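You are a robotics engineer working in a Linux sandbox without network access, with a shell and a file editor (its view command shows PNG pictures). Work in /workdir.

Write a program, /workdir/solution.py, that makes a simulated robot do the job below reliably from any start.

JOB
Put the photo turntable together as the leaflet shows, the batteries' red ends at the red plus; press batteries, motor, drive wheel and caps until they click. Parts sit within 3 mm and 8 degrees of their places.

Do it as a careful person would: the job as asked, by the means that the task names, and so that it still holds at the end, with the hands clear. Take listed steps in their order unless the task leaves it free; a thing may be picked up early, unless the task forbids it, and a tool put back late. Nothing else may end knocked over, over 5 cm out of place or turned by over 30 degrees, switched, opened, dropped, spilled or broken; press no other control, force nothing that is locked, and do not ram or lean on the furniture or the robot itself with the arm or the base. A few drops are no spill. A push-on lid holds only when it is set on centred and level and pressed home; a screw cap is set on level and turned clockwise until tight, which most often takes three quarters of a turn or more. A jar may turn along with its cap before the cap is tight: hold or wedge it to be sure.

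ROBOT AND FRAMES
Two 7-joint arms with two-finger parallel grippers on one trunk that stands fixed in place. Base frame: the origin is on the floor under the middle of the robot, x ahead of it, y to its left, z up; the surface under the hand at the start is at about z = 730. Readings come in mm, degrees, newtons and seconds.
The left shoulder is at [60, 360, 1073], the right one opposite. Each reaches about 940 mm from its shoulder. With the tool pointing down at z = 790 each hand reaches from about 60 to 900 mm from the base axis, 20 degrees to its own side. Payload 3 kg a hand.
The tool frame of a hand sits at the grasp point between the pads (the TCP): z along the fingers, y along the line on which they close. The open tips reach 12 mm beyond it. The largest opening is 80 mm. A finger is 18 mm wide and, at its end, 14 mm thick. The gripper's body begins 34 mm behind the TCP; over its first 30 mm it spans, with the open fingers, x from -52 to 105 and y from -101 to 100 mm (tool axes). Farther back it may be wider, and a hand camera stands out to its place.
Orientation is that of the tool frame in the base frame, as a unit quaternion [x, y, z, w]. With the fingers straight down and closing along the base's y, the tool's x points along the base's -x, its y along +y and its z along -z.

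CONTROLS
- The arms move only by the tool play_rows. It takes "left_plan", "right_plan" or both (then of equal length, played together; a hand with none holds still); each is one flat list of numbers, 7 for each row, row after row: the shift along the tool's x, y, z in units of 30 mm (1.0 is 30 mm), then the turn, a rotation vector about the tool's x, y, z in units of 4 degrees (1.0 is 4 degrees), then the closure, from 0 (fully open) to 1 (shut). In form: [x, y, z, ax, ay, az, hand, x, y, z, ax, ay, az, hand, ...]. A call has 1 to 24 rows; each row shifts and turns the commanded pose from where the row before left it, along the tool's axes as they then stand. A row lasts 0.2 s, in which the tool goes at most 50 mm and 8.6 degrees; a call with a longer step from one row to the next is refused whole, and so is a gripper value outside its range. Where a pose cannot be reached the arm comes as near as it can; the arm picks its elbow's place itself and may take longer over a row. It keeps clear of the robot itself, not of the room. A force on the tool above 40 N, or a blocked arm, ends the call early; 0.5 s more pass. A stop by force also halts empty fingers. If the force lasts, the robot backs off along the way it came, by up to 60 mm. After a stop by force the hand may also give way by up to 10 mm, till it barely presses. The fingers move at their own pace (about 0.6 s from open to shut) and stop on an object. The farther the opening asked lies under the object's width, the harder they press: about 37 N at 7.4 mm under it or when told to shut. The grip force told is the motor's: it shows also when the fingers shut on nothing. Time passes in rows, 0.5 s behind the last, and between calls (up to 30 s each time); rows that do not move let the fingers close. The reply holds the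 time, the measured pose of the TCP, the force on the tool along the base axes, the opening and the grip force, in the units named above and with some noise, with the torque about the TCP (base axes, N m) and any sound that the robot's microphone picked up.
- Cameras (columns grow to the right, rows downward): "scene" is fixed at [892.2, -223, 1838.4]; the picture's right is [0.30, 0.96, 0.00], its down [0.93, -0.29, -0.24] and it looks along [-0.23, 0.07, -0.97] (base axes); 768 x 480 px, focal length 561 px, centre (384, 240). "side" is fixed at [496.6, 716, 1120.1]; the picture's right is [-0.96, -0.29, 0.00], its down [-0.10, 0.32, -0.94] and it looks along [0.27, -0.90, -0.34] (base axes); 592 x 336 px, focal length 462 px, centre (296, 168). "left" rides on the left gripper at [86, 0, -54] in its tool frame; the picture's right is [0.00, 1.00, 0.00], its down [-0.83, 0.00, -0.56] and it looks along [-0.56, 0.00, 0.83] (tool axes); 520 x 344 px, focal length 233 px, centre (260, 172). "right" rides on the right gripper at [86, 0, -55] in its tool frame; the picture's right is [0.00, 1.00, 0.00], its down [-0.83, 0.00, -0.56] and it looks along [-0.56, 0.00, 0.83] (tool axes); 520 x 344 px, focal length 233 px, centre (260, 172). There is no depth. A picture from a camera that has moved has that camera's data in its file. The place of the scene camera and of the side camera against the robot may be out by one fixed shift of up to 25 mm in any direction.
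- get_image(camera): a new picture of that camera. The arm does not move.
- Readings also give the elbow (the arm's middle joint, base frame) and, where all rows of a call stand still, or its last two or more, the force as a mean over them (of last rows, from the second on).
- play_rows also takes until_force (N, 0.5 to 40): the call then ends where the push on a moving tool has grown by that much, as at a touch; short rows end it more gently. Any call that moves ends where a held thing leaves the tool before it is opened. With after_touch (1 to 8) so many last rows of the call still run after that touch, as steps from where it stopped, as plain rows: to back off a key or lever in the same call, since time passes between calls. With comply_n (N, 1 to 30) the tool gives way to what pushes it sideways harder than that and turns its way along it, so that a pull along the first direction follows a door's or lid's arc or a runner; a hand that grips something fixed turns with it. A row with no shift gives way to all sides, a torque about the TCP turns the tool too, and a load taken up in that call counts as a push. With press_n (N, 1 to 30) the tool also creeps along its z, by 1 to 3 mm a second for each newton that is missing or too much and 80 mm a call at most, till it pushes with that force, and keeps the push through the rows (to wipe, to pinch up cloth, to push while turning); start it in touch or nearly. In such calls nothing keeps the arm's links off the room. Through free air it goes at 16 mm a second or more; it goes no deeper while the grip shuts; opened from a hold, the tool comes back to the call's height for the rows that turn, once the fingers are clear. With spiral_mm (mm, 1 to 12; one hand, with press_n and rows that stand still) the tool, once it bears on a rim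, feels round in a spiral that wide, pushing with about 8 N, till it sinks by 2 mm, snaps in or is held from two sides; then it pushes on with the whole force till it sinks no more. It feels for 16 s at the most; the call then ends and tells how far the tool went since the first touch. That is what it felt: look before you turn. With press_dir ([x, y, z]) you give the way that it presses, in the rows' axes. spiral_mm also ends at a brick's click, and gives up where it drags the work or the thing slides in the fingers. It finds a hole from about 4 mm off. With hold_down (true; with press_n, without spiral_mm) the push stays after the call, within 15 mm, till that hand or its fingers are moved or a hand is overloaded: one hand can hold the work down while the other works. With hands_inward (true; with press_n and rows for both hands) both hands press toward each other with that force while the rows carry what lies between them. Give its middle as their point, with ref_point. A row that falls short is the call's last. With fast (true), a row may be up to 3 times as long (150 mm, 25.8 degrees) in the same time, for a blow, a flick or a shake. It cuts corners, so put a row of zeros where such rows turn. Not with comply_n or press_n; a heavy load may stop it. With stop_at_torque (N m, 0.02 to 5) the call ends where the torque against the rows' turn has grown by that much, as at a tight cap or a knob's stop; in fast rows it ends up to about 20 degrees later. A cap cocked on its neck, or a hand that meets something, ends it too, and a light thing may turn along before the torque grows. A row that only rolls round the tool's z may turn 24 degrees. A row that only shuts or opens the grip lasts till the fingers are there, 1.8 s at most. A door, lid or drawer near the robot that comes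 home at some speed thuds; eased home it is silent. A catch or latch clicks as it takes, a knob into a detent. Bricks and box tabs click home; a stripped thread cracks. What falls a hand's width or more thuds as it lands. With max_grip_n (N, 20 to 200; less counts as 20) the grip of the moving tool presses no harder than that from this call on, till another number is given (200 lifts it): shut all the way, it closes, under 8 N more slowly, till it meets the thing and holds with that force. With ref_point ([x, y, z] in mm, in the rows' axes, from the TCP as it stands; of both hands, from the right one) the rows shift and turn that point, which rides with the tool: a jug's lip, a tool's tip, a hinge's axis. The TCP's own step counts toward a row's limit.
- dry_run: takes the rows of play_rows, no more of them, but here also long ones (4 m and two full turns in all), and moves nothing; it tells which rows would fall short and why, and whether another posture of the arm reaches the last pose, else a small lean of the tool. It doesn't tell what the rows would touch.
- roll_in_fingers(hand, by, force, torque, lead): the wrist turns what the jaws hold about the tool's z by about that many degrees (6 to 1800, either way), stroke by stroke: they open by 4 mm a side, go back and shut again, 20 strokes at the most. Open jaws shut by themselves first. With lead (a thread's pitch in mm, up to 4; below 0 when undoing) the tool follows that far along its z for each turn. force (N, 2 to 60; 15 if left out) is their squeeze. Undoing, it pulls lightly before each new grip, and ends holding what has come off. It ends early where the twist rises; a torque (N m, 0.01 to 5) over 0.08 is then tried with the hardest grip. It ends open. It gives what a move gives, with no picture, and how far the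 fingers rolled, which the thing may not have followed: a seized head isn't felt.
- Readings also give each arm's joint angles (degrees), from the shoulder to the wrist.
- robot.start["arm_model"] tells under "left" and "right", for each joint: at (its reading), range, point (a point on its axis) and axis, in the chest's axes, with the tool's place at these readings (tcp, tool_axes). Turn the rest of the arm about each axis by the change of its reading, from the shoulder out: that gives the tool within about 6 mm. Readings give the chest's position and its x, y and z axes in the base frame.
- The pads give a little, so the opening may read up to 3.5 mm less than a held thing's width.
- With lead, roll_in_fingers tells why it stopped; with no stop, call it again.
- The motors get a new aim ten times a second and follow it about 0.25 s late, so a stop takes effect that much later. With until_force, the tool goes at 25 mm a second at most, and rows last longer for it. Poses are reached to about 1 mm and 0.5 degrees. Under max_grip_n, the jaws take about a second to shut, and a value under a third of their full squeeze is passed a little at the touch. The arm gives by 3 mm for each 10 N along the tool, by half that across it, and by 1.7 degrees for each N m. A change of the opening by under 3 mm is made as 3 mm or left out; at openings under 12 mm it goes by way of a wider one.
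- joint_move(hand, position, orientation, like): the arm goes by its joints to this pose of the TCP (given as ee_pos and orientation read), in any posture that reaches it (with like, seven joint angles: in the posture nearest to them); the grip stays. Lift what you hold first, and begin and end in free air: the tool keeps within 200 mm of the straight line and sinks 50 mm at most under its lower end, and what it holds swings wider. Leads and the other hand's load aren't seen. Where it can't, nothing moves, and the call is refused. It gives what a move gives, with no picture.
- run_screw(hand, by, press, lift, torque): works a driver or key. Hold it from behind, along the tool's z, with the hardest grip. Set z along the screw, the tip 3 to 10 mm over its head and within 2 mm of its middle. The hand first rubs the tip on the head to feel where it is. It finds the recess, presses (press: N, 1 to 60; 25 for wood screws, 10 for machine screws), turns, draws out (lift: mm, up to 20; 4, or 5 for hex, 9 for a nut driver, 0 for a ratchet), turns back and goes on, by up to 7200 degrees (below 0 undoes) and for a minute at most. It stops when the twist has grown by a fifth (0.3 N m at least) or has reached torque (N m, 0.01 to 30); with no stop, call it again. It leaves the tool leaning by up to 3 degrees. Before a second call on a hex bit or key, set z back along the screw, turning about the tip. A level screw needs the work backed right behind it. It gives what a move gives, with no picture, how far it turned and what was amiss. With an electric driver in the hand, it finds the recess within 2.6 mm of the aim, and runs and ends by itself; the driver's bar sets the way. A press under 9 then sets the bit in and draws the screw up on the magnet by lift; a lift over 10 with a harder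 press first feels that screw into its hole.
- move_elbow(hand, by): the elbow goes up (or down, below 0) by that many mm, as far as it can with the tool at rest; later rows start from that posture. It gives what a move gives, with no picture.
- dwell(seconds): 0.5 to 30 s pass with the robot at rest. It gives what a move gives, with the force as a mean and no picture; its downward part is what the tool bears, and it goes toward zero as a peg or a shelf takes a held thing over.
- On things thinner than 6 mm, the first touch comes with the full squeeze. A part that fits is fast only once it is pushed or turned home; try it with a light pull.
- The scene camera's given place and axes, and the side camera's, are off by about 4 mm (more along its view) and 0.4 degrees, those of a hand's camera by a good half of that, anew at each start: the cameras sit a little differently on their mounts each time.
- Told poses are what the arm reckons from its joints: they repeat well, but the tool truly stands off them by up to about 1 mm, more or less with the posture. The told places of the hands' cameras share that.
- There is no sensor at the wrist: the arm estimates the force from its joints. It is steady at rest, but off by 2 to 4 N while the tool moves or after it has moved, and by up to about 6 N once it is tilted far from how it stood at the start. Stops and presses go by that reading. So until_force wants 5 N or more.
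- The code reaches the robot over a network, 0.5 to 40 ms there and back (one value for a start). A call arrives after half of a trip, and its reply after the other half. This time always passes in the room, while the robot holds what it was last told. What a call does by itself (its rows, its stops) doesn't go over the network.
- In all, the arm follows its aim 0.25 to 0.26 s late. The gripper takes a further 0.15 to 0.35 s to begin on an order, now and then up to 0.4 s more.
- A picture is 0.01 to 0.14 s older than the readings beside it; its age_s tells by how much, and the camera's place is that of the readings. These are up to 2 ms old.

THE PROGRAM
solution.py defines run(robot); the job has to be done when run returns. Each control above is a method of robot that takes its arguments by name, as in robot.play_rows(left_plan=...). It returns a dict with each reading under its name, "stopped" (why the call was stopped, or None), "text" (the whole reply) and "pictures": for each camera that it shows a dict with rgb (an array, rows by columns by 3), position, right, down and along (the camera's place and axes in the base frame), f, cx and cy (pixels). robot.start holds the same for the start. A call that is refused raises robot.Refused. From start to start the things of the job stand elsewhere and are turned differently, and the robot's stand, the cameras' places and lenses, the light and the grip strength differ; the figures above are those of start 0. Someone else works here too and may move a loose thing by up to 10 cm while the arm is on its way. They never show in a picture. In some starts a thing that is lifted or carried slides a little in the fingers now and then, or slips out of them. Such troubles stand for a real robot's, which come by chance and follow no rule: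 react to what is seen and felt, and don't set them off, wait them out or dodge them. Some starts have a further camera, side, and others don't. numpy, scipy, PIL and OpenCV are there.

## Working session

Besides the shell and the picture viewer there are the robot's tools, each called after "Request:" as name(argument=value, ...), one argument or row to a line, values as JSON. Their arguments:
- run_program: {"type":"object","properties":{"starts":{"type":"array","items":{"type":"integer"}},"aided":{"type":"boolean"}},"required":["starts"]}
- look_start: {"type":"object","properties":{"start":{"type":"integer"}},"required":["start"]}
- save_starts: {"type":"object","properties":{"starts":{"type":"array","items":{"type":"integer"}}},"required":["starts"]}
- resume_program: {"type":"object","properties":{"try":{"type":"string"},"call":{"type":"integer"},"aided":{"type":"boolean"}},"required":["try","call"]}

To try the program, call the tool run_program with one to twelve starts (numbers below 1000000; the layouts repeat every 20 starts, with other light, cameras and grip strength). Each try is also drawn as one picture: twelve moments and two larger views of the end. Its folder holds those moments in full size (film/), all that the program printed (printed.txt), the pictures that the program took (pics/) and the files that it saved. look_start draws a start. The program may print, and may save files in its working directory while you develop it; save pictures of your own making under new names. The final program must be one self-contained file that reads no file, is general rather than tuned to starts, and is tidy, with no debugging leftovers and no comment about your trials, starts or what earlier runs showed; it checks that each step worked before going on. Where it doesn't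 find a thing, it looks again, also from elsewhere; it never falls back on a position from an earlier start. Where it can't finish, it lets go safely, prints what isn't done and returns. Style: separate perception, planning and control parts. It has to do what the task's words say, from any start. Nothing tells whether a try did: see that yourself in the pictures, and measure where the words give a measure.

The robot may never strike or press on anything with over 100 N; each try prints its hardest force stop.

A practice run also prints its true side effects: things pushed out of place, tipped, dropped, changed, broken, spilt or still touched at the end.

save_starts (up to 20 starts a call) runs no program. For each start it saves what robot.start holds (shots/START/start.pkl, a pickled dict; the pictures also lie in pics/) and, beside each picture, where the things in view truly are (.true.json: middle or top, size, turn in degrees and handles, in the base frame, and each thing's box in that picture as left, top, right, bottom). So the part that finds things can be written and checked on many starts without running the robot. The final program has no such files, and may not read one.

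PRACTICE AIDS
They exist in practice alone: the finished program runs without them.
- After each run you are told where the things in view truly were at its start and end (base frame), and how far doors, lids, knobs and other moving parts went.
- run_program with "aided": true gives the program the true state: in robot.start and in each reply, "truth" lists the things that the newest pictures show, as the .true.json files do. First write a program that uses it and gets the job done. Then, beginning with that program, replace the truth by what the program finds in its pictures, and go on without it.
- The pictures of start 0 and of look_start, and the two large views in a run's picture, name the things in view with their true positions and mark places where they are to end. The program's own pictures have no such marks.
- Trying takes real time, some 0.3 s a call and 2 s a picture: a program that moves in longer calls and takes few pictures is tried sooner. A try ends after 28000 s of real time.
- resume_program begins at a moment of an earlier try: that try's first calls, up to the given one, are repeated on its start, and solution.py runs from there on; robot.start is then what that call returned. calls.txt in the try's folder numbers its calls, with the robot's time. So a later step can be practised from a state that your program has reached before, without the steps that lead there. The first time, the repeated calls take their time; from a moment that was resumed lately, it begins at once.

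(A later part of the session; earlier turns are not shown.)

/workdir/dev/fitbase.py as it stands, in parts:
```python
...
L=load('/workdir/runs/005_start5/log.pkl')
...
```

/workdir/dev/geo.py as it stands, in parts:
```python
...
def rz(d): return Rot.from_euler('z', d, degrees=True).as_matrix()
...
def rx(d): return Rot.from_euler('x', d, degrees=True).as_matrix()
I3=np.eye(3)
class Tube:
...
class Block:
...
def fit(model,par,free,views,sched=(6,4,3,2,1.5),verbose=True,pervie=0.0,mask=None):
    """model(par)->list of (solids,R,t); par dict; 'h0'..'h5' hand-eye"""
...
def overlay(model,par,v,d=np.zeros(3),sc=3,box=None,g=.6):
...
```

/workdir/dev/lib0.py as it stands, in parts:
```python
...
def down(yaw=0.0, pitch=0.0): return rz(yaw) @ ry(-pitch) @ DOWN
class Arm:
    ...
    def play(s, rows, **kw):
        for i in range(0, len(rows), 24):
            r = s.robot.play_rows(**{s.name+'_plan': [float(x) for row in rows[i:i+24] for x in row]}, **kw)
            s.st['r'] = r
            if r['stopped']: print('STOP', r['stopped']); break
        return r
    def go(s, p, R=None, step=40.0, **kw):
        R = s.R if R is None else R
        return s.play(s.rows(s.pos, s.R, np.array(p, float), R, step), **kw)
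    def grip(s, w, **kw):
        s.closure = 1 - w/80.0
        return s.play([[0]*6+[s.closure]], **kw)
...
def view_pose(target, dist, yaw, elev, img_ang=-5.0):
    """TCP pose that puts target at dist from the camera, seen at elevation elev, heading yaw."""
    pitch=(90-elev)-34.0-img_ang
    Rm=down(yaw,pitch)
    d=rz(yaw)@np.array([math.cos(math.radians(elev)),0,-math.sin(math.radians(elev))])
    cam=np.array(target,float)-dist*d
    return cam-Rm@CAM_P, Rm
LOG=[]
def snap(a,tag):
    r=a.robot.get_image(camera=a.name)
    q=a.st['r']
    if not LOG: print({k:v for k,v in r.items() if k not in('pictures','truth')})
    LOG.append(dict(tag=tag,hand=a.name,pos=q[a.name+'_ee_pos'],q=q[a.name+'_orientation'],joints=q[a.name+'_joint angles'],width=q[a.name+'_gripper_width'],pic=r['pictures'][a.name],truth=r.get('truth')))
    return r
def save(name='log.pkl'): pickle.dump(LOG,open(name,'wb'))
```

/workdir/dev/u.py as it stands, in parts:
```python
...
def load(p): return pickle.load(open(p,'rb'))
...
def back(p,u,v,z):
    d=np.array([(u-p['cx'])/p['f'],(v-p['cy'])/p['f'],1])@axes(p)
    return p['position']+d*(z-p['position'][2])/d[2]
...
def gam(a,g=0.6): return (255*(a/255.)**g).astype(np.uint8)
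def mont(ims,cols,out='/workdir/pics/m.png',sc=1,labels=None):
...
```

View /workdir/pics/m.png

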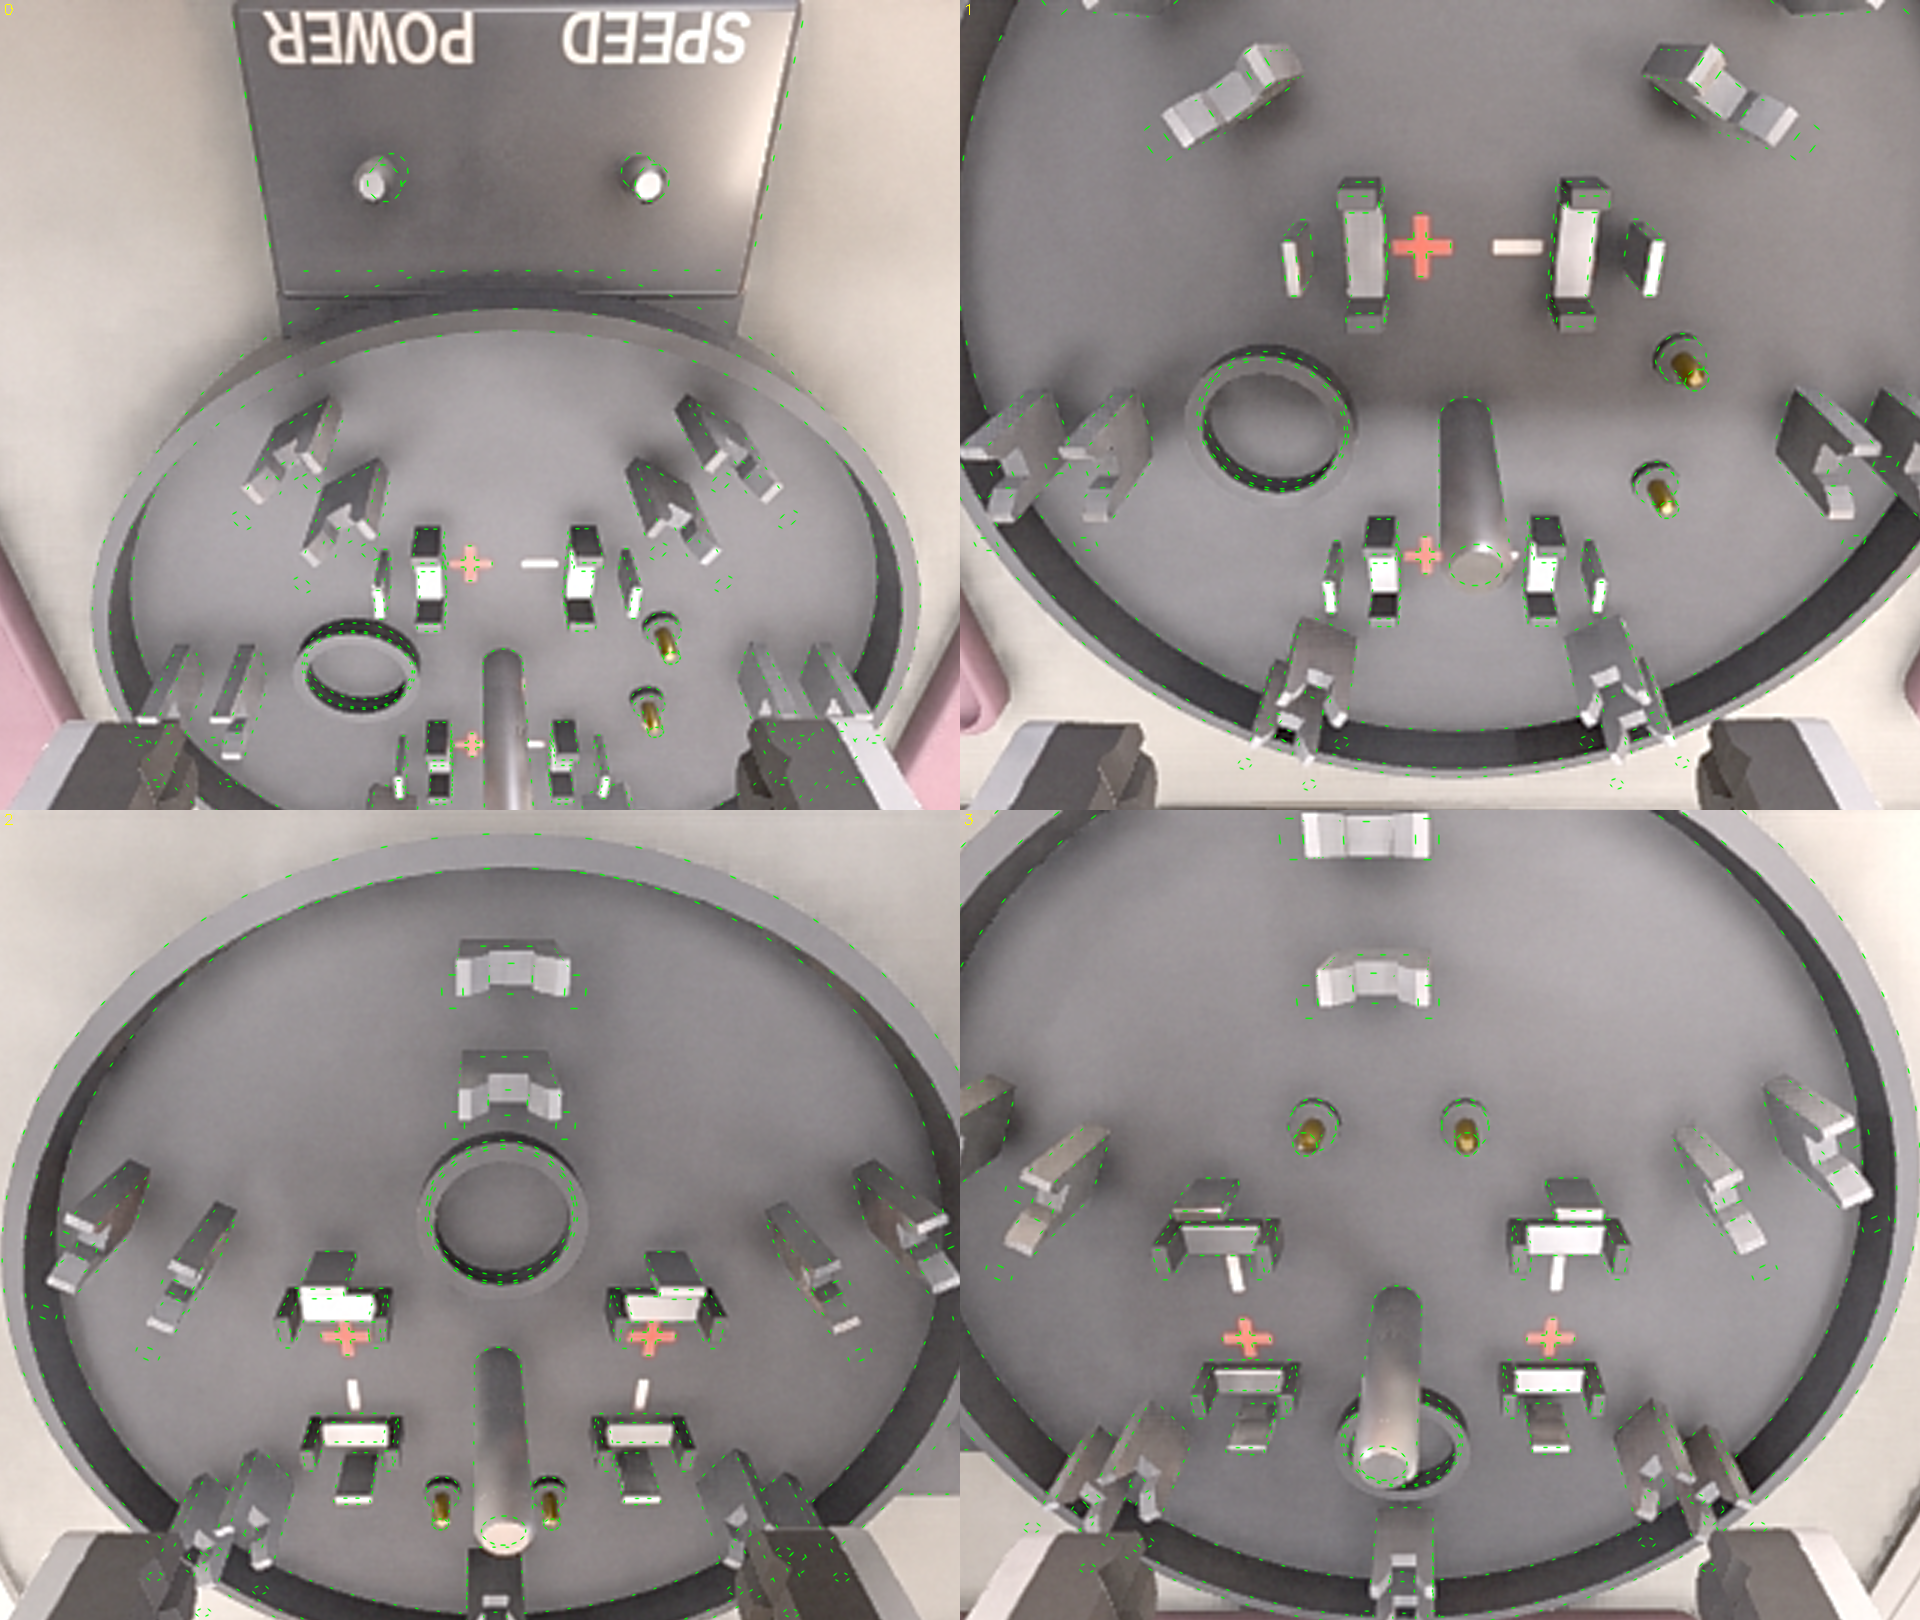

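```bash
cd /workdir/dev; cat > fb2.py <<'E'
from fitbase import *
par=load('/tmp/par.pkl')
par.update(mr=15.5,mri=12.6,mz=20,R=94,fz=31,fz2=35,fz3=39,fo=7,fi=5.2,p1=-92,sy=20,sy2=22,sz=55,cb=18,co=10,cz=25,rim=26)
import fitbase
V=[L[i]['pic'] for i in (0,1,2,3,4,5,6,7,8,9,10,11,12,13,14,16,17)]
free=[k for k in par if k not in('z','st','fz2','sy2')]
par,dv=fit(base,par,free,V,sched=(3,3,2.5,2,2,1.5,1.5),pervie=.5)
print(dv.round(2).T)
pickle.dump((par,dv),open('/tmp/par2.pkl','wb'))
mont([overlay(base,par,V[i],dv[i],box=b,sc=5) for i,b in ((2,(170,130,360,260)),(4,(100,60,290,190)),(6,(100,70,290,200)),(11,(230,20,420,150)))],2)
E
time python3 fb2.py
```

```text
n 11580 med 0.144 x=804.96 y=-200.08 yaw=0.10 h0=1.54 h1=0.29 h2=1.76 h3=-0.08 h4=0.28 h5=0.07 R=93.89 Ri=90.25 rim=23.74 fl=12.02 sr=4.95 sz=55.00 sr2=3.77 my=-35.98 mr=15.47 mri=12.32 mz=17.64 px=13.00 py=37.98 por=4.40 poz=14.81 pr=1.93 pz=21.41 bx=31.97 cy=16.99 cw=2.86 ci=7.76 co=10.49 cz=23.18 cb=15.44 ky=26.04 kt=1.89 kw=3.93 kz=25.51 f1=62.94 f2=78.94 ft=2.08 fw=7.00 fs=3.05 fz=26.31 fz3=34.81 fo=7.13 fi=5.41 p0=-134.59 p1=-92.57 pw=41.40 pzz=11.60 sx=-111.98 sy=20.99 str=2.17 stz=20.66 plus=-7.80 pl=5.01 pt=1.18
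[[-0.05  0.09 -0.01 -0.07  0.11  0.07  0.13 -0.09 -0.33 -0.14  0.1   0.01
  -0.01  0.01 -0.05  0.03  0.18]
 [ 0.1  -0.2   0.06 -0.01 -0.02 -0.09  0.07 -0.04 -0.01  0.04 -0.15  0.11
  -0.25 -0.05  0.24  0.16  0.05]
 [-0.11 -0.07 -0.08 -0.08 -0.3  -0.15 -0.22 -0.1   0.04 -0.17 -0.09  0.06
   0.09  0.17  0.45  0.34  0.2 ]]
real	0m44.745s
user	0m45.730s
sys	0m0.192s
```

View /workdir/pics/m.png

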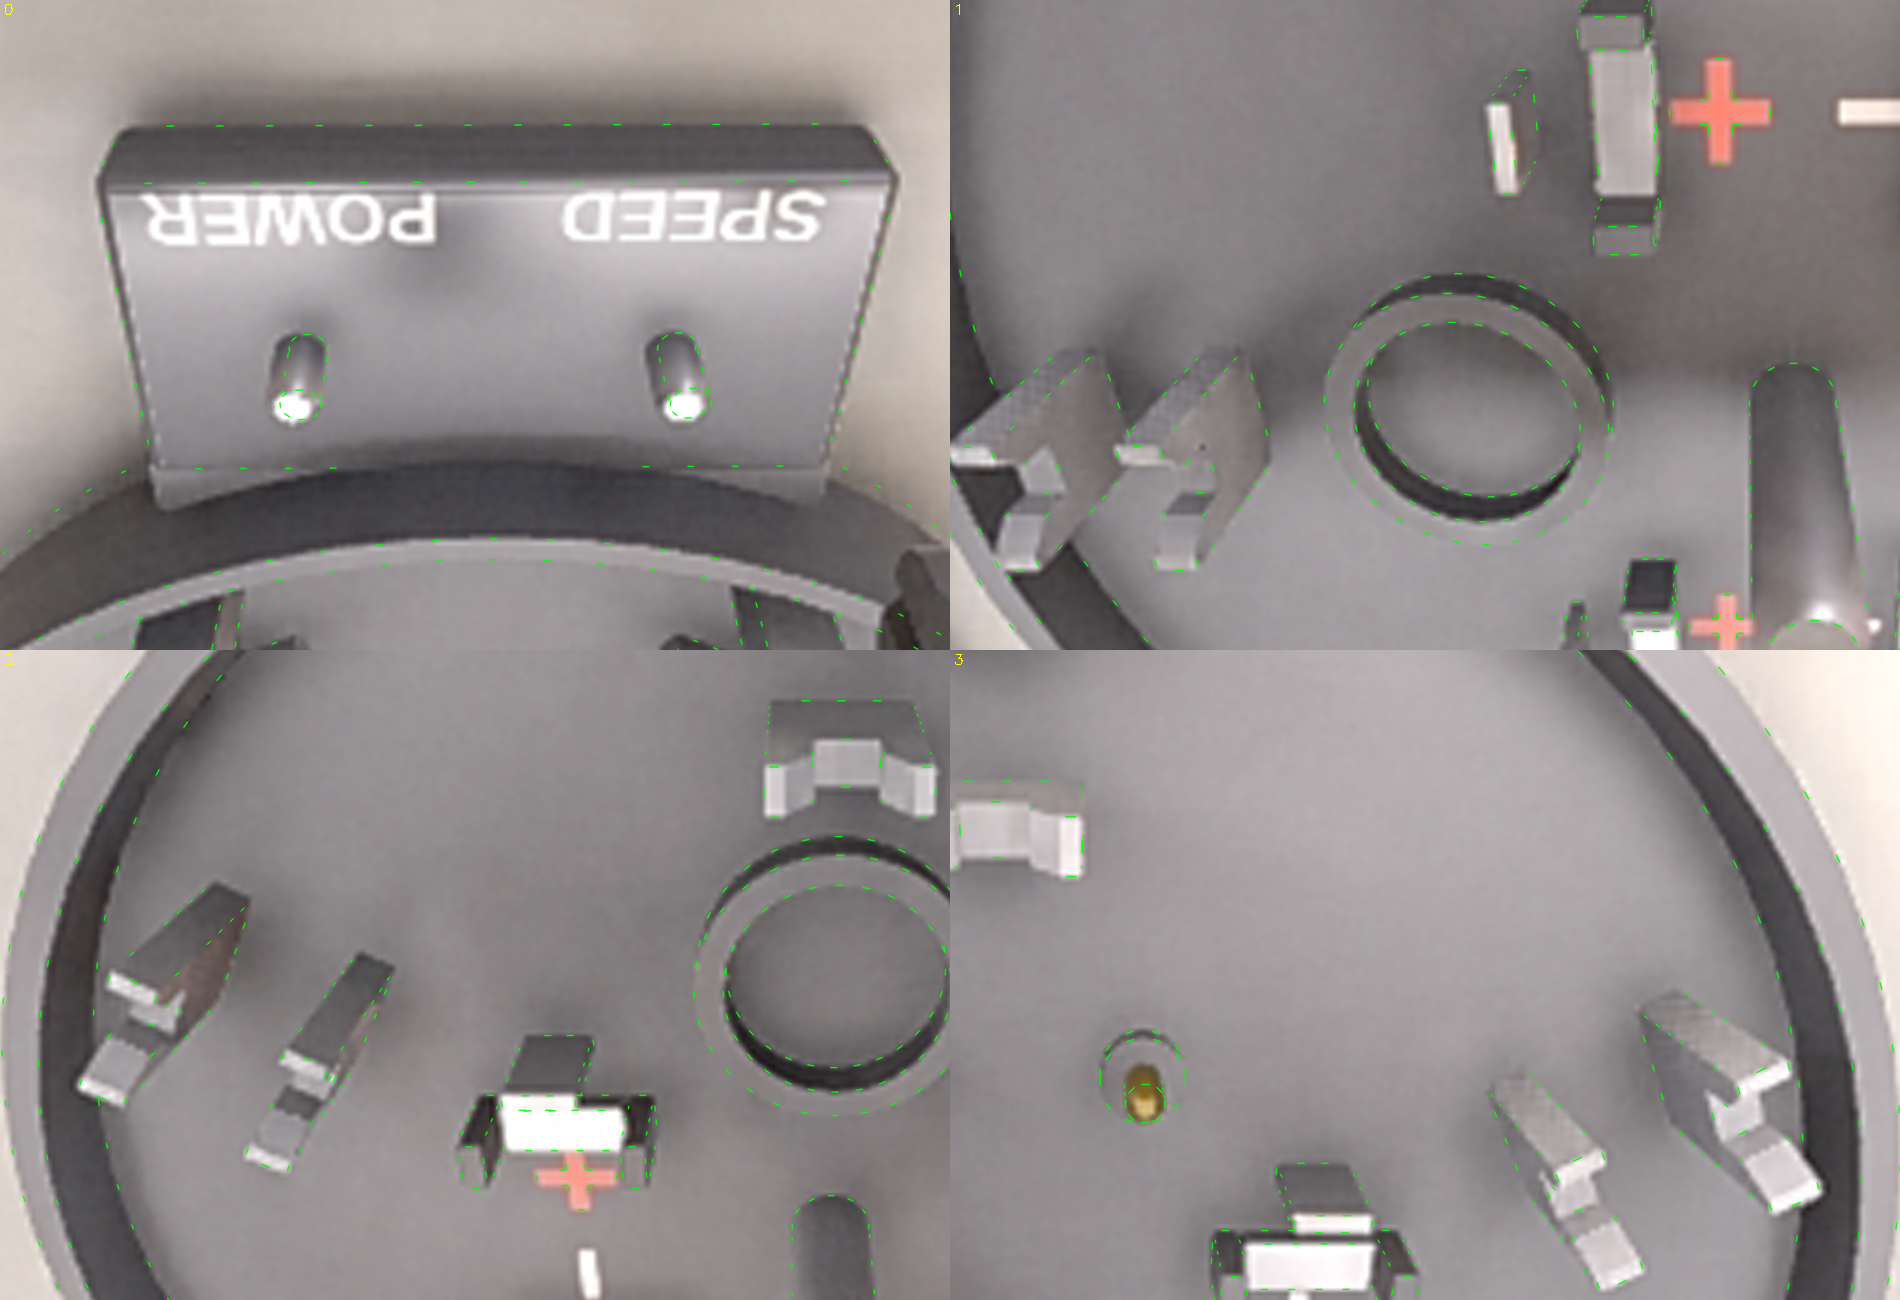

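```bash
cd /workdir/dev; cat > fp.py <<'E'
from geo import *
L=load('/workdir/runs/005_start5/log.pkl')
pb,_=load('/tmp/par2.pkl'); H={f'h{i}':pb[f'h{i}'] for i in range(6)}
def G(p): return type('P',(),p)
def right(p):
    g=G(p); M=[]
    for k in range(6):
        M.append(([Tube((0,0),g.rr,-g.rw,g.rw,R=rx(90),n=20,ns=3),Tube((0,0),g.ar,-g.al,g.al,R=rx(90),n=8,ns=8)],I3,np.array([g.rx,g.ry-52*k,g.rz])))
    M.append(([Tube((0,0),g.br,0,g.bh,g.bi)],I3,np.array([g.bx,g.by,g.z])))
    M.append(([Tube((0,0),g.tr,g.t0,g.t1,g.ti)],I3,np.array([g.tx,g.ty,g.z])))
    M.append(([Tube((0,0),g.mr,0,g.mh),Tube((0,0),g.ms,g.mh,g.mt,n=8)],I3,np.array([g.mx,g.my,g.z])))
    M.append(([Tube((0,0),g.dr,0,g.dh,g.di)],I3,np.array([g.dx,g.dy,g.z])))
    S=[Tube((0,0),g.cR,0,g.ch,g.cRi,n=60),Tube((0,0),g.hr,0,g.hh,g.hi,n=30)]
    S+=[Block((g.hr,-g.sw,g.s0),(g.cRi,g.sw,g.s1),R=rz(g.cy0+120*k),n=(4,0,0)) for k in range(3)]
    M.append((S,I3,np.array([g.cx,g.cy,g.z])))
    return M
p=dict(H,z=735,rr=11,rw=4.5,ar=2.5,al=13,rx=669,ry=-355,rz=746.5,br=11,bh=22,bi=5.7,bx=740,by=-360,tr=16,t0=6,t1=12,ti=5.7,tx=740,ty=-425,mr=12,mh=18,ms=2,mt=26,mx=805,my=-360,
 dr=13,dh=8,di=2.3,dx=840,dy=-419,cR=82,ch=14,cRi=48,hr=26,hh=21,hi=5,sw=6,s0=0,s1=14,cy0=0,cx=805,cy=-553)
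V=[L[i]['pic'] for i in range(18,29)]+[L[i]['pic'] for i in (11,12,14)]
free=[k for k in p if k not in H and k not in('s0','z')]
p,dv=fit(right,p,free,V,sched=(6,5,4,3,2,1.5),pervie=.4)
A=[overlay(right,p,V[10],dv[10],sc=3,box=(100,20,420,250),g=.8),overlay(right,p,V[6],dv[6],sc=3,box=(100,0,420,230),g=.8)]
def left(p):
    g=G(p); M=[]
    for k in range(2):
        M.append(([Tube((0,0),g.br,-g.b0,g.b1,R=rx(90),n=14,ns=10),Tube((0,0),g.br,g.bm,g.b1,R=rx(90),n=14,parts='b'),Tube((0,0),g.nr,g.b1,g.b2,R=rx(90),n=8,ns=1)],I3,np.array([g.bx,115+80*k,g.bz])))
    M.append(([Block((-g.L,-g.W,0),(g.L,g.W,g.T),n=(8,5,0)),Block((-g.l,-g.w,g.T),(g.l,g.w,g.t)),Tube((g.hx,0),g.hr,g.T,g.T+.1,n=10,parts='t'),Tube((-g.hx,0),g.hr,g.T,g.T+.1,n=10,parts='t')],I3,np.array([g.px,g.py,g.z])))
    M.append(([Tube((0,0),g.gr,0,g.gh)],I3,np.array([g.gx,g.gy,g.z])))
    M.append(([Tube((0,0),g.rr,0,g.rh)],I3,np.array([g.rx,g.ry,g.z])))
    M.append(([Tube((0,0),g.cr,0,g.ch,n=40)],I3,np.array([g.cx,g.cy,g.z])))
    M.append(([Tube((0,0),g.R,7,g.Rh,g.Ri,n=60)],I3,np.array([g.Rx,g.Ry,g.z])))
    return M
p=dict({f'h{i}':0 for i in range(6)},z=735,br=7,b0=25,b1=23.5,bm=10,nr=2.5,b2=25,bx=668,bz=742,L=18,W=10,T=2,l=7,w=7,t=14,hx=13,hr=2.7,px=670,py=40,gr=13,gh=13,gx=670,gy=-30,rr=10,rh=12,rx=755,ry=-20,cr=26,ch=8,cx=835,cy=-20,R=88,Ri=28,Rh=21,Rx=847,Ry=126)
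V=[L[i]['pic'] for i in range(29,40)]
print(back(V[6],211,135+30-8,748),back(V[7],226,150+30,747),back(V[8],158,125+30,743))
for k,(v,u,w,z) in zip(('g','r','c'),((6,211,163,748),(7,226,188,747),(8,158,158,743))): p[k+'x'],p[k+'y'],_=back(V[v],u,w,z)
p,dv=fit(left,p,['h0','h1','h2','gx','gy','rx','ry','cx','cy','gh','rh','gr','rr','cr'],V,sched=(10,8,6))
free=[k for k in p if k not in('z','bx','px','py','R')]
p,dv=fit(left,p,free,V,sched=(5,4,3,2,1.5),pervie=.4)
A+=[overlay(left,p,V[3],dv[3],sc=3,box=(20,40,460,190),g=.8)[:,:960],overlay(left,p,V[8],dv[8],sc=3,box=(0,20,320,220),g=.8)]
mont(A,2)
E
time python3 fp.py
```

```text
n 3110 med 0.234 rr=10.66 rw=4.74 ar=2.50 al=12.99 rx=667.45 ry=-355.30 rz=746.29 br=11.00 bh=21.42 bi=5.29 bx=738.77 by=-360.28 tr=16.03 t0=5.60 t1=11.70 ti=5.31 tx=738.82 ty=-425.27 mr=11.76 mh=17.38 ms=1.91 mt=24.02 mx=803.70 my=-360.17 dr=13.22 dh=7.78 di=1.91 dx=838.77 dy=-419.13 cR=82.01 ch=15.62 cRi=50.29 hr=28.07 hh=20.74 hi=5.12 sw=7.21 s1=15.45 cy0=0.02 cx=803.96 cy=-553.24
[665.30704358 -30.11419335 748.        ] [739.4715171  -15.37357688 747.        ] [788.29637055 -15.70319181 743.        ]
n 1736 med 0.742 h0=0.91 h1=-1.65 h2=2.45 gx=669.57 gy=-29.76 rx=744.96 ry=-14.90 cx=797.51 cy=-20.03 gh=12.41 rh=11.63 gr=11.88 rr=8.96 cr=28.75
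n 1664 med 0.246 h0=-0.01 h1=-1.29 h2=2.17 h3=0.05 h4=0.45 h5=-0.14 br=6.98 b0=24.70 b1=23.30 bm=9.73 nr=2.13 b2=23.21 bz=742.53 L=17.95 W=9.87 T=1.72 l=6.77 w=7.72 t=13.57 hx=13.11 hr=2.44 gr=11.87 gh=12.45 gx=669.91 gy=-29.94 rr=8.89 rh=12.01 rx=745.13 ry=-15.00 cr=29.00 ch=8.75 cx=797.88 cy=-19.50 Ri=29.98 Rh=21.27 Rx=847.10 Ry=126.22
real	0m14.364s
user	0m15.425s
sys	0m0.146s
```

View /workdir/pics/m.png

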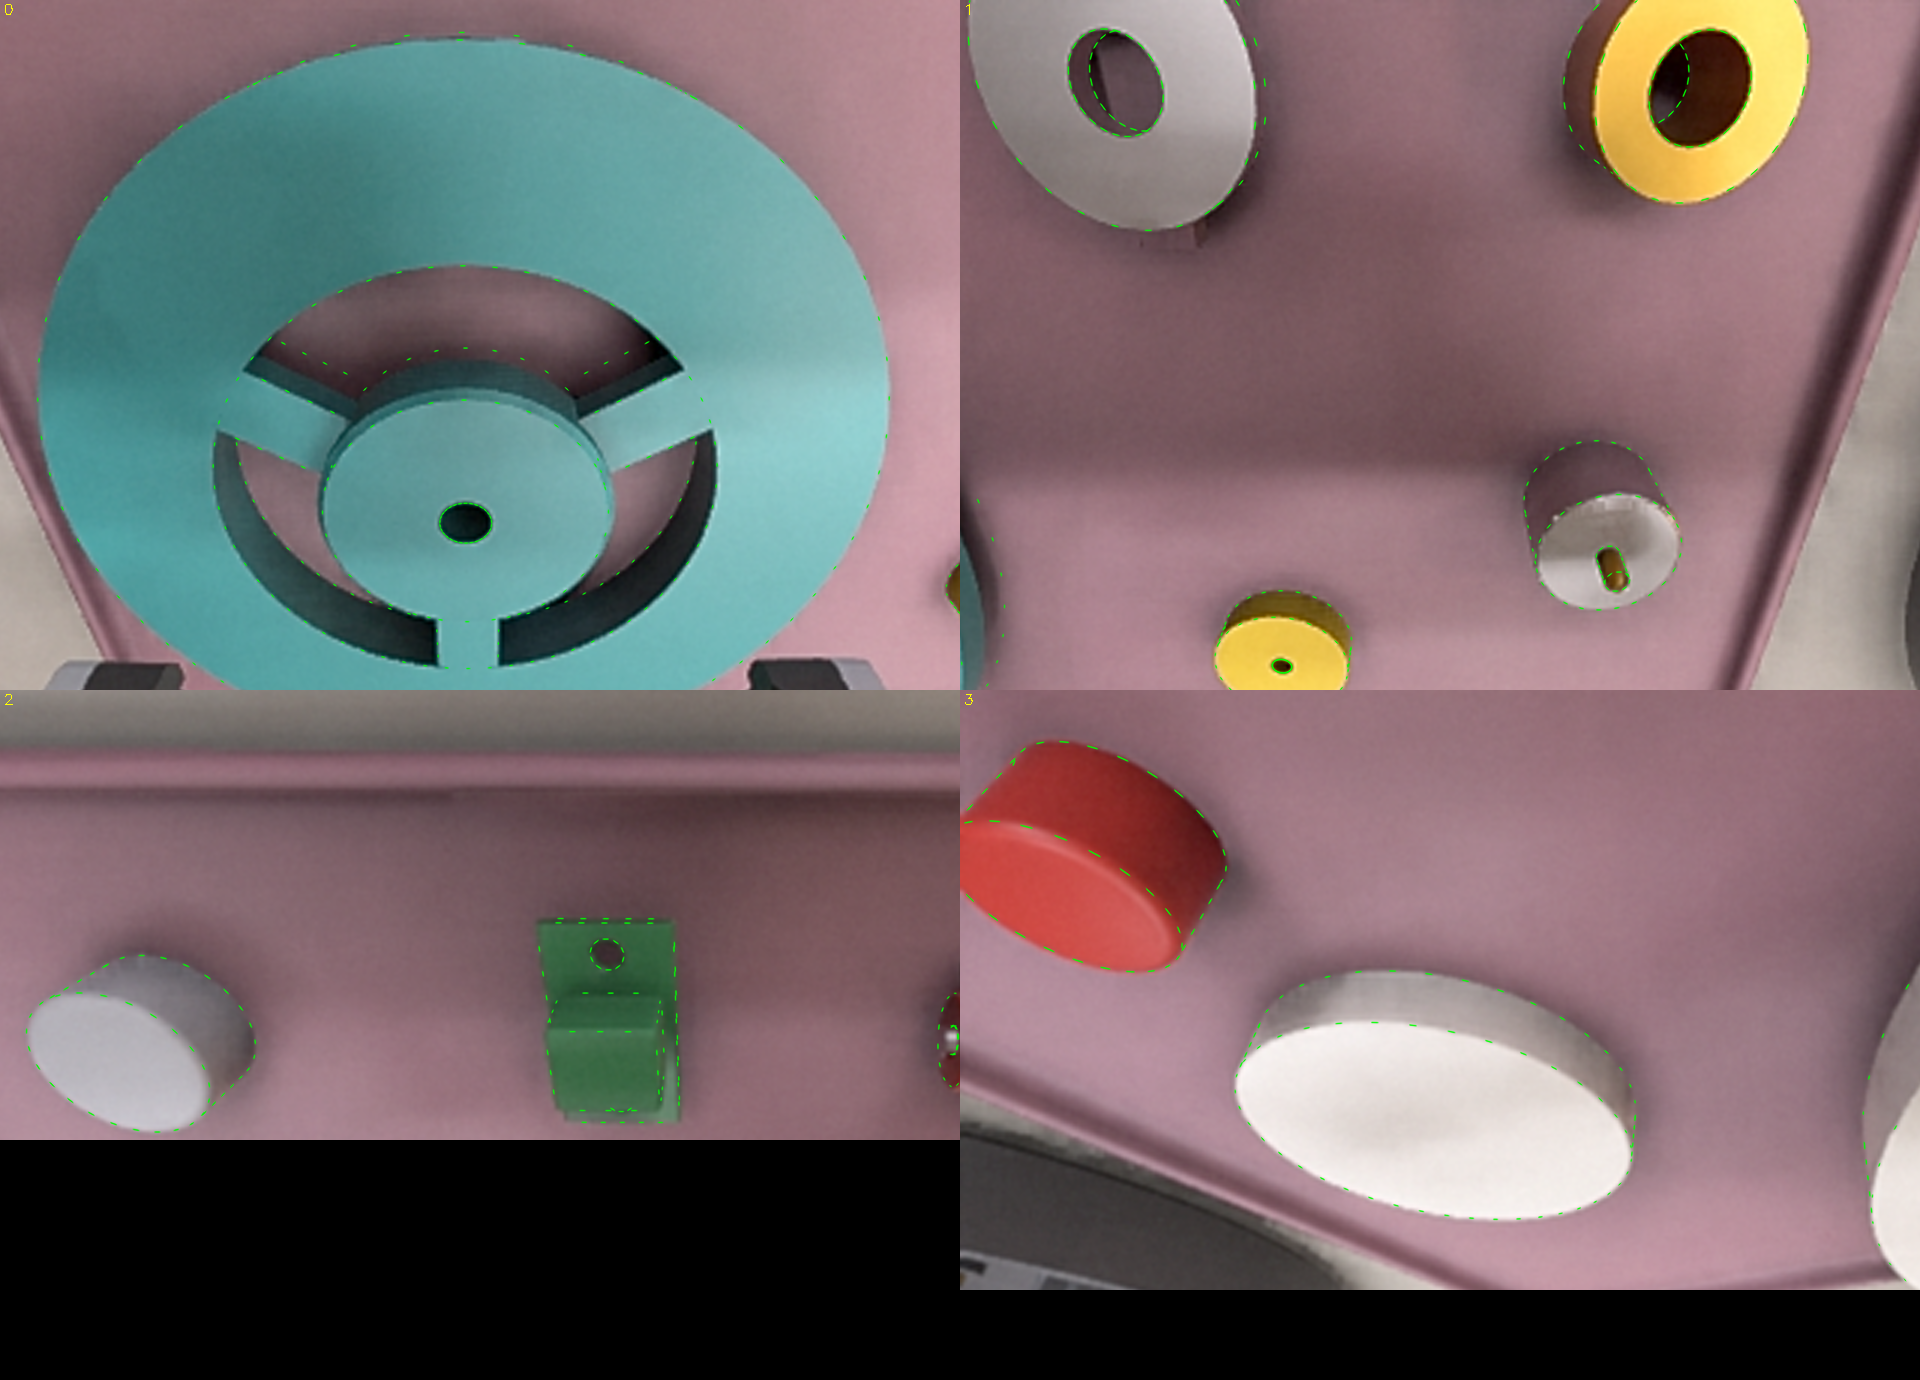

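```bash
cd /workdir; cat > dev/ex3.py <<'E'
def run(robot):
    st={'r':robot.start}
    L,R=Arm(robot,'left',st),Arm(robot,'right',st)
    R.go([560,-100,950],down(90))
    p,Rm=view_pose([560,-100,975],170,-90,20,-15)
    L.go([560,200,1020],down(-90))
    L.go(p,Rm); L.play([[0]*7]*2); snap(L,'hand')
    R.go([560,-100,950],down(0)); R.play([[0]*7]*2); snap(L,'hand'); LOG[-1]['other']=(R.pos,R.R,R.width)
    R.go([560,-100,950],down(180-1)) if 0 else 0
    R.go([560,-100,950],down(90)); 
    for w in (80,50,24,14,0):
        t=st['r']['time']; R.grip(w); R.play([[0]*6+[R.closure]]*2); print('w',w,R.width,st['r']['right_grip_force'],st['r']['time']-t)
        snap(L,'hand'); LOG[-1]['other']=(R.pos,R.R,R.width); snap(R,'own')
    L.go([560,250,1020],down(-90)); L.go([500,250,1020],down(0))
    R.go([700,-200,850],down())
    print('zero rows')
    for i in range(4):
        R.play([[0]*6+[R.closure]]*1); print(R.pos,st['r']['right_orientation'],R.force,st['r']['time'])
    print('small steps x')
    for d in (.2,.2,.2,-.2,-.2,-.2,.5,-.5,1,-1):
        R.play([[-d/30,0,0,0,0,0,R.closure]]); print(d,R.pos,R.force)
    print('closed loop')
    for tgt in ([770,-200,830],[838,-200,800],[800,-240,805]):
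      for i in range(4):
        R.go(tgt,down()); print(R.pos-tgt,np.degrees(Rot.from_matrix(down().T@R.R).as_rotvec()).round(2),R.force)
    print('touch table')
    R.go([620,-200,800],down()); R.go([620,-200,750],down()); R.play([[0]*6+[1]]*3); print(R.pos,R.force)
    r=R.go([620,-200,735],down(),step=1,until_force=6); print(r['text'])
    R.play([[0]*6+[1]]*3); print(R.pos,R.force)
    for i in range(4):
        R.play([[0,0,1/30,0,0,0,1],[0]*6+[1],[0]*6+[1]]); print(R.pos,R.force)
    for i in range(7):
        R.play([[0,0,-1/30,0,0,0,1],[0]*6+[1],[0]*6+[1]]); print(R.pos,R.force)
    print('drag base')
    R.go([620,-200,820],down()); R.go([745,-200,820],down()); R.go([745,-200,758],down())
    for x in (735,730,725,720,715,710,690,670,650,630):
        R.go([x,-200,758],down(),step=3); R.play([[0]*6+[1]]*3); print(R.pos,R.force)
    R.go([640,-200,758],down());R.go([640,-200,900],down()); snap(R,'end')
    print(robot.dry_run(right_plan=[-8,0,0,0,0,0,1]))
    save()
E
cat dev/lib0.py dev/ex3.py > solution.py
```

```text
(no output)
```

Request:
run_program(
  starts=[5],
)

```text
start 5: the program ran to its end; ended at 105 s after 101 calls; force stops 1, the hardest at 44 N; side effects: none; picture: runs/006_start5/film.png
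truly, at the start (base frame, mm): turntable base middle [785.0, -200.0, 759.0], turned -90.0 degrees; roller middle [669.0, -355.0, 747.0], turned -90.0 degrees; roller middle [669.0, -407.0, 747.0], turned -90.0 degrees; roller middle [669.0, -459.0, 747.0], turned -90.0 degrees; roller middle [669.0, -511.0, 747.0], turned -90.0 degrees; roller middle [669.0, -563.0, 747.0], turned -90.0 degrees; roller middle [669.0, -615.0, 747.0], turned -90.0 degrees; circuit board middle [670.0, 40.0, 742.0], turned -90.0 degrees; brass bush middle [740.0, -360.0, 746.0], turned -90.0 degrees; thrust bearing middle [740.0, -425.0, 744.0], turned -90.0 degrees; carrier wheel middle [805.0, -553.0, 745.0], turned -90.0 degrees; platter ring middle [847.0, 126.0, 749.0], turned 172.0 degrees; battery middle [668.0, 195.0, 742.0], turned -90.0 degrees; battery middle [668.0, 115.0, 742.0], turned -90.0 degrees; motor middle [805.0, -360.0, 748.0], turned -90.0 degrees; drive wheel middle [840.0, -419.0, 739.0], turned 83.0 degrees
truly, at the end (base frame, mm): turntable base middle [690.0, -201.0, 759.0], turned -90.0 degrees; roller middle [669.0, -355.0, 747.0], turned -90.0 degrees; roller middle [669.0, -407.0, 747.0], turned -90.0 degrees; roller middle [669.0, -459.0, 747.0], turned -90.0 degrees; roller middle [669.0, -511.0, 747.0], turned -90.0 degrees; roller middle [669.0, -563.0, 747.0], turned -90.0 degrees; roller middle [669.0, -615.0, 747.0], turned -90.0 degrees; circuit board middle [670.0, 40.0, 742.0], turned -90.0 degrees; brass bush middle [740.0, -360.0, 746.0], turned -90.0 degrees; thrust bearing middle [740.0, -425.0, 744.0], turned -90.0 degrees; carrier wheel middle [805.0, -553.0, 745.0], turned -90.0 degrees; platter ring middle [847.0, 126.0, 749.0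], turned 172.0 degrees; battery middle [668.0, 195.0, 742.0], turned -90.0 degrees; battery middle [668.0, 115.0, 742.0], turned -90.0 degrees; motor middle [805.0, -360.0, 748.0], turned -90.0 degrees; drive wheel middle [840.0, -419.0, 739.0], turned 83.0 degrees
1]
STOP stopped in row 10 (right hand): the force on the tool changed by as much as was asked; the commanded pose now lies on the row's line, as far along as the tool got
time: 60.7
left_ee_pos: [500.6, 250.1, 1020.0]
left_orientation: [0.0, 1.0, 0.001, 0.0]
left_force: [-0.5, 1.5, 0.6]
left_ft_torque: [-0.24, -0.27, -0.07]
left_gripper_width: 80.0
left_grip_force: 0.2
left_joint angles: [10.2, -12.4, 3.8, 140.5, 0.9, 51.9, 13.3]
left_elbow: [71.1, 351.9, 1399.0]
right_ee_pos: [619.7, -200.5, 742.4]
right_orientation: [0.0, 1.0, 0.003, 0.001]
right_force: [0.2, 0.0, 2.4]
right_ft_torque: [-0.06, -0.04, 0.01]
right_gripper_width: 0.0
right_grip_force: 24.7
right_joint angles: [13.0, 39.0, 2.6, 117.2, -3.4, 23.6, 18.1]
right_elbow: [315.0, -297.0, 1267.1]
right joints allow a turn about the tool's z of: [140.0, -260.0]
chest position: [0.1, 0.1, 1073.0]
chest axes: [[1.0, 0.0, 0.0], [0.0, 1.0, 0.0], [0.0, 0.0, 1.0]]
stops so far: 1, the hardest at 44 N
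stopped in row 10 (right hand): the force on the tool changed by as much as was asked; the commanded pose now lies on the row's line, as far along as the tool got
[ 619.8 -200.5  742.5] [0.3 0.  2.4]
[ 619.9 -200.4  742.3] [ 0.  -0.3  5. ]
[ 619.9 -200.4  742.3] [-1.  -0.5  7.7]
[ 619.9 -200.4  742.3] [-2.  -0.7 10. ]
[ 619.9 -200.4  742.3] [-2.8 -1.1 12.3]
[ 619.9 -200.4  742.3] [-1.9 -0.8  9.9]
[ 619.9 -200.4  742.3] [-1.1 -0.4  7.7]
[ 619.9 -200.4  742.3] [-0.2 -0.2  5.5]
[ 619.8 -200.5  742.3] [ 0.  -0.4  2.8]
[ 619.6 -200.4  743.4] [ 0.2 -0.4  0.6]
[ 619.8 -200.3  744.2] [ 1.7 -0.2  0.7]
[ 619.8 -200.4  745.3] [1.4 0.3 0. ]
drag base
[ 734.8 -199.7  757.2] [ 1.4 -0.8  0.3]
[ 730.2 -199.5  758.2] [0.5 0.1 1. ]
[ 724.6 -200.3  758.4] [0.7 0.2 1.9]
[ 721.1 -200.1  758.4] [ 3.5 -0.2  2.5]
[ 714.5 -199.9  757.8] [ 1.1  0.6 -0.9]
[ 710.5 -200.3  758.1] [ 3.2 -1.2 -0.3]
[ 689.4 -199.7  758.5] [1.1 1.2 1.4]
[ 670.3 -199.6  757. ] [2.5 0.5 0.7]
[ 649.7 -200.3  757.8] [1.9 0.5 1.3]
[ 629.7 -200.6  757.6] [0.6 1.4 1.9]
{'stopped': None, 'text': 'right hand would fall short: row 1 (row 1: the arm is stretched; short by 30.0 mm and 0.0 degrees; no clear posture reaches the last pose from here; it does with the tool turned by [0.0, -30.0, 0.0] degrees about the base axes)', 'right hand would fall short': 'row 1 (row 1: the arm is stretched; short by 30.0 mm and 0.0 degrees; no clear posture reaches the last pose from here; it does with the tool turned by [0.0, -30.0, 0.0] degrees about the base axes)', 'pictures': {}}
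```

```bash
cd /workdir; head -36 runs/006_start5/printed.txt | cut -c1-220; python3 -c "
import sys; sys.path.insert(0,'dev')
from u import *
L=load('runs/006_start5/log.pkl')
ii=[0,1,6,3,7,11]
mont([gam(L[i]['pic']['rgb'],0.7) for i in ii],3,sc=1.25,labels=ii)
"
```

```text
{'stopped': None, 'text': 'taken', 'taken': ''}
STOP stopped in row 11 (left hand): the force on the tool passed its limit at 44 N (the readings are from after the stop) (hand on the other arm); the commanded pose is now the measured one
w 80 80.0 0.1 1.700000000000001
w 50 50.0 0.0 2.1999999999999993
w 24 24.0 0.0 2.099999999999998
w 14 14.0 0.0 2.200000000000003
w 0 0.0 24.1 2.1999999999999993
zero rows
[ 699.8 -199.7  849.5] [-0.001, 1.0, 0.0, -0.001] [ 0.5 -0.5  0.6] 34.6
[ 699.8 -199.7  849.5] [-0.001, 1.0, 0.0, -0.001] [ 0.5 -0.5  0.5] 35.4
[ 699.7 -199.6  849.5] [-0.001, 1.0, 0.0, -0.001] [ 0.5 -0.5  0.5] 36.1
[ 699.8 -199.6  849.5] [-0.001, 1.0, 0.0, -0.001] [ 0.5 -0.5  0.5] 36.8
small steps x
0.2 [ 699.8 -199.7  849.5] [ 0.5 -0.6  0.5]
0.2 [ 700.8 -199.6  849.5] [-0.3 -0.1  1.5]
0.2 [ 700.7 -199.5  849.5] [-0.3 -0.1  1.5]
-0.2 [ 700.8 -199.6  849.5] [-0.3 -0.1  1.5]
-0.2 [ 700.7 -199.5  849.5] [-0.3 -0.1  1.5]
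-0.2 [ 699.5 -199.5  849.4] [0.4 1.  1.6]
0.5 [ 700.8 -199.4  849.6] [0.  1.  1.2]
-0.5 [ 699.5 -199.4  849.4] [ 0.5 -0.9  1.5]
1 [ 700.9 -200.2  849.5] [ 0.6 -0.5  1.8]
-1 [ 699.9 -199.5  849.6] [ 1.  -0.2  2. ]
closed loop
[ 0.2 -1.2 -0.4] [0. 0. 0.] [ 0.2 -0.1  1.2]
[0.3 1.2 0.7] [ 0.   -0.11  0.  ] [0.4 0.8 0.4]
[-0.5 -0.4 -0.1] [ 0.   -0.11  0.  ] [ 0.4 -0.2  1.3]
[ 0.6  0.1 -0.3] [ 0.   -0.11  0.  ] [ 1.1  0.2 -0.3]
[-1.4 -0.4 -0.6] [ 0.11  0.46 -0.11] [ 0.2 -1.   0.8]
[ 0.6 -0.3  0.5] [ 0.   -0.23  0.46] [ 0.2 -0.4  1.5]
[ 0.6 -0.1  0.3] [ 0.   -0.23 -0.11] [1.6 0.3 1.4]
[-0.1  0.9  0. ] [ 0.11  0.23 -0.11] [ 0.2 -0.5  0.6]
[ 0.2 -0.6 -0.2] [ 0.    0.   -0.11] [ 0.6  0.7 -1.1]
[-0.4  0.3 -0.9] [ 0.    0.   -0.11] [1.1 0.3 0.3]
[-0.3  0.3  0.5] [ 0.    0.   -0.11] [1.9 0.1 0.3]
[ 0.7 -0.6  0.4] [0.   0.   0.34] [ 1.8 -1.   0.4]
```

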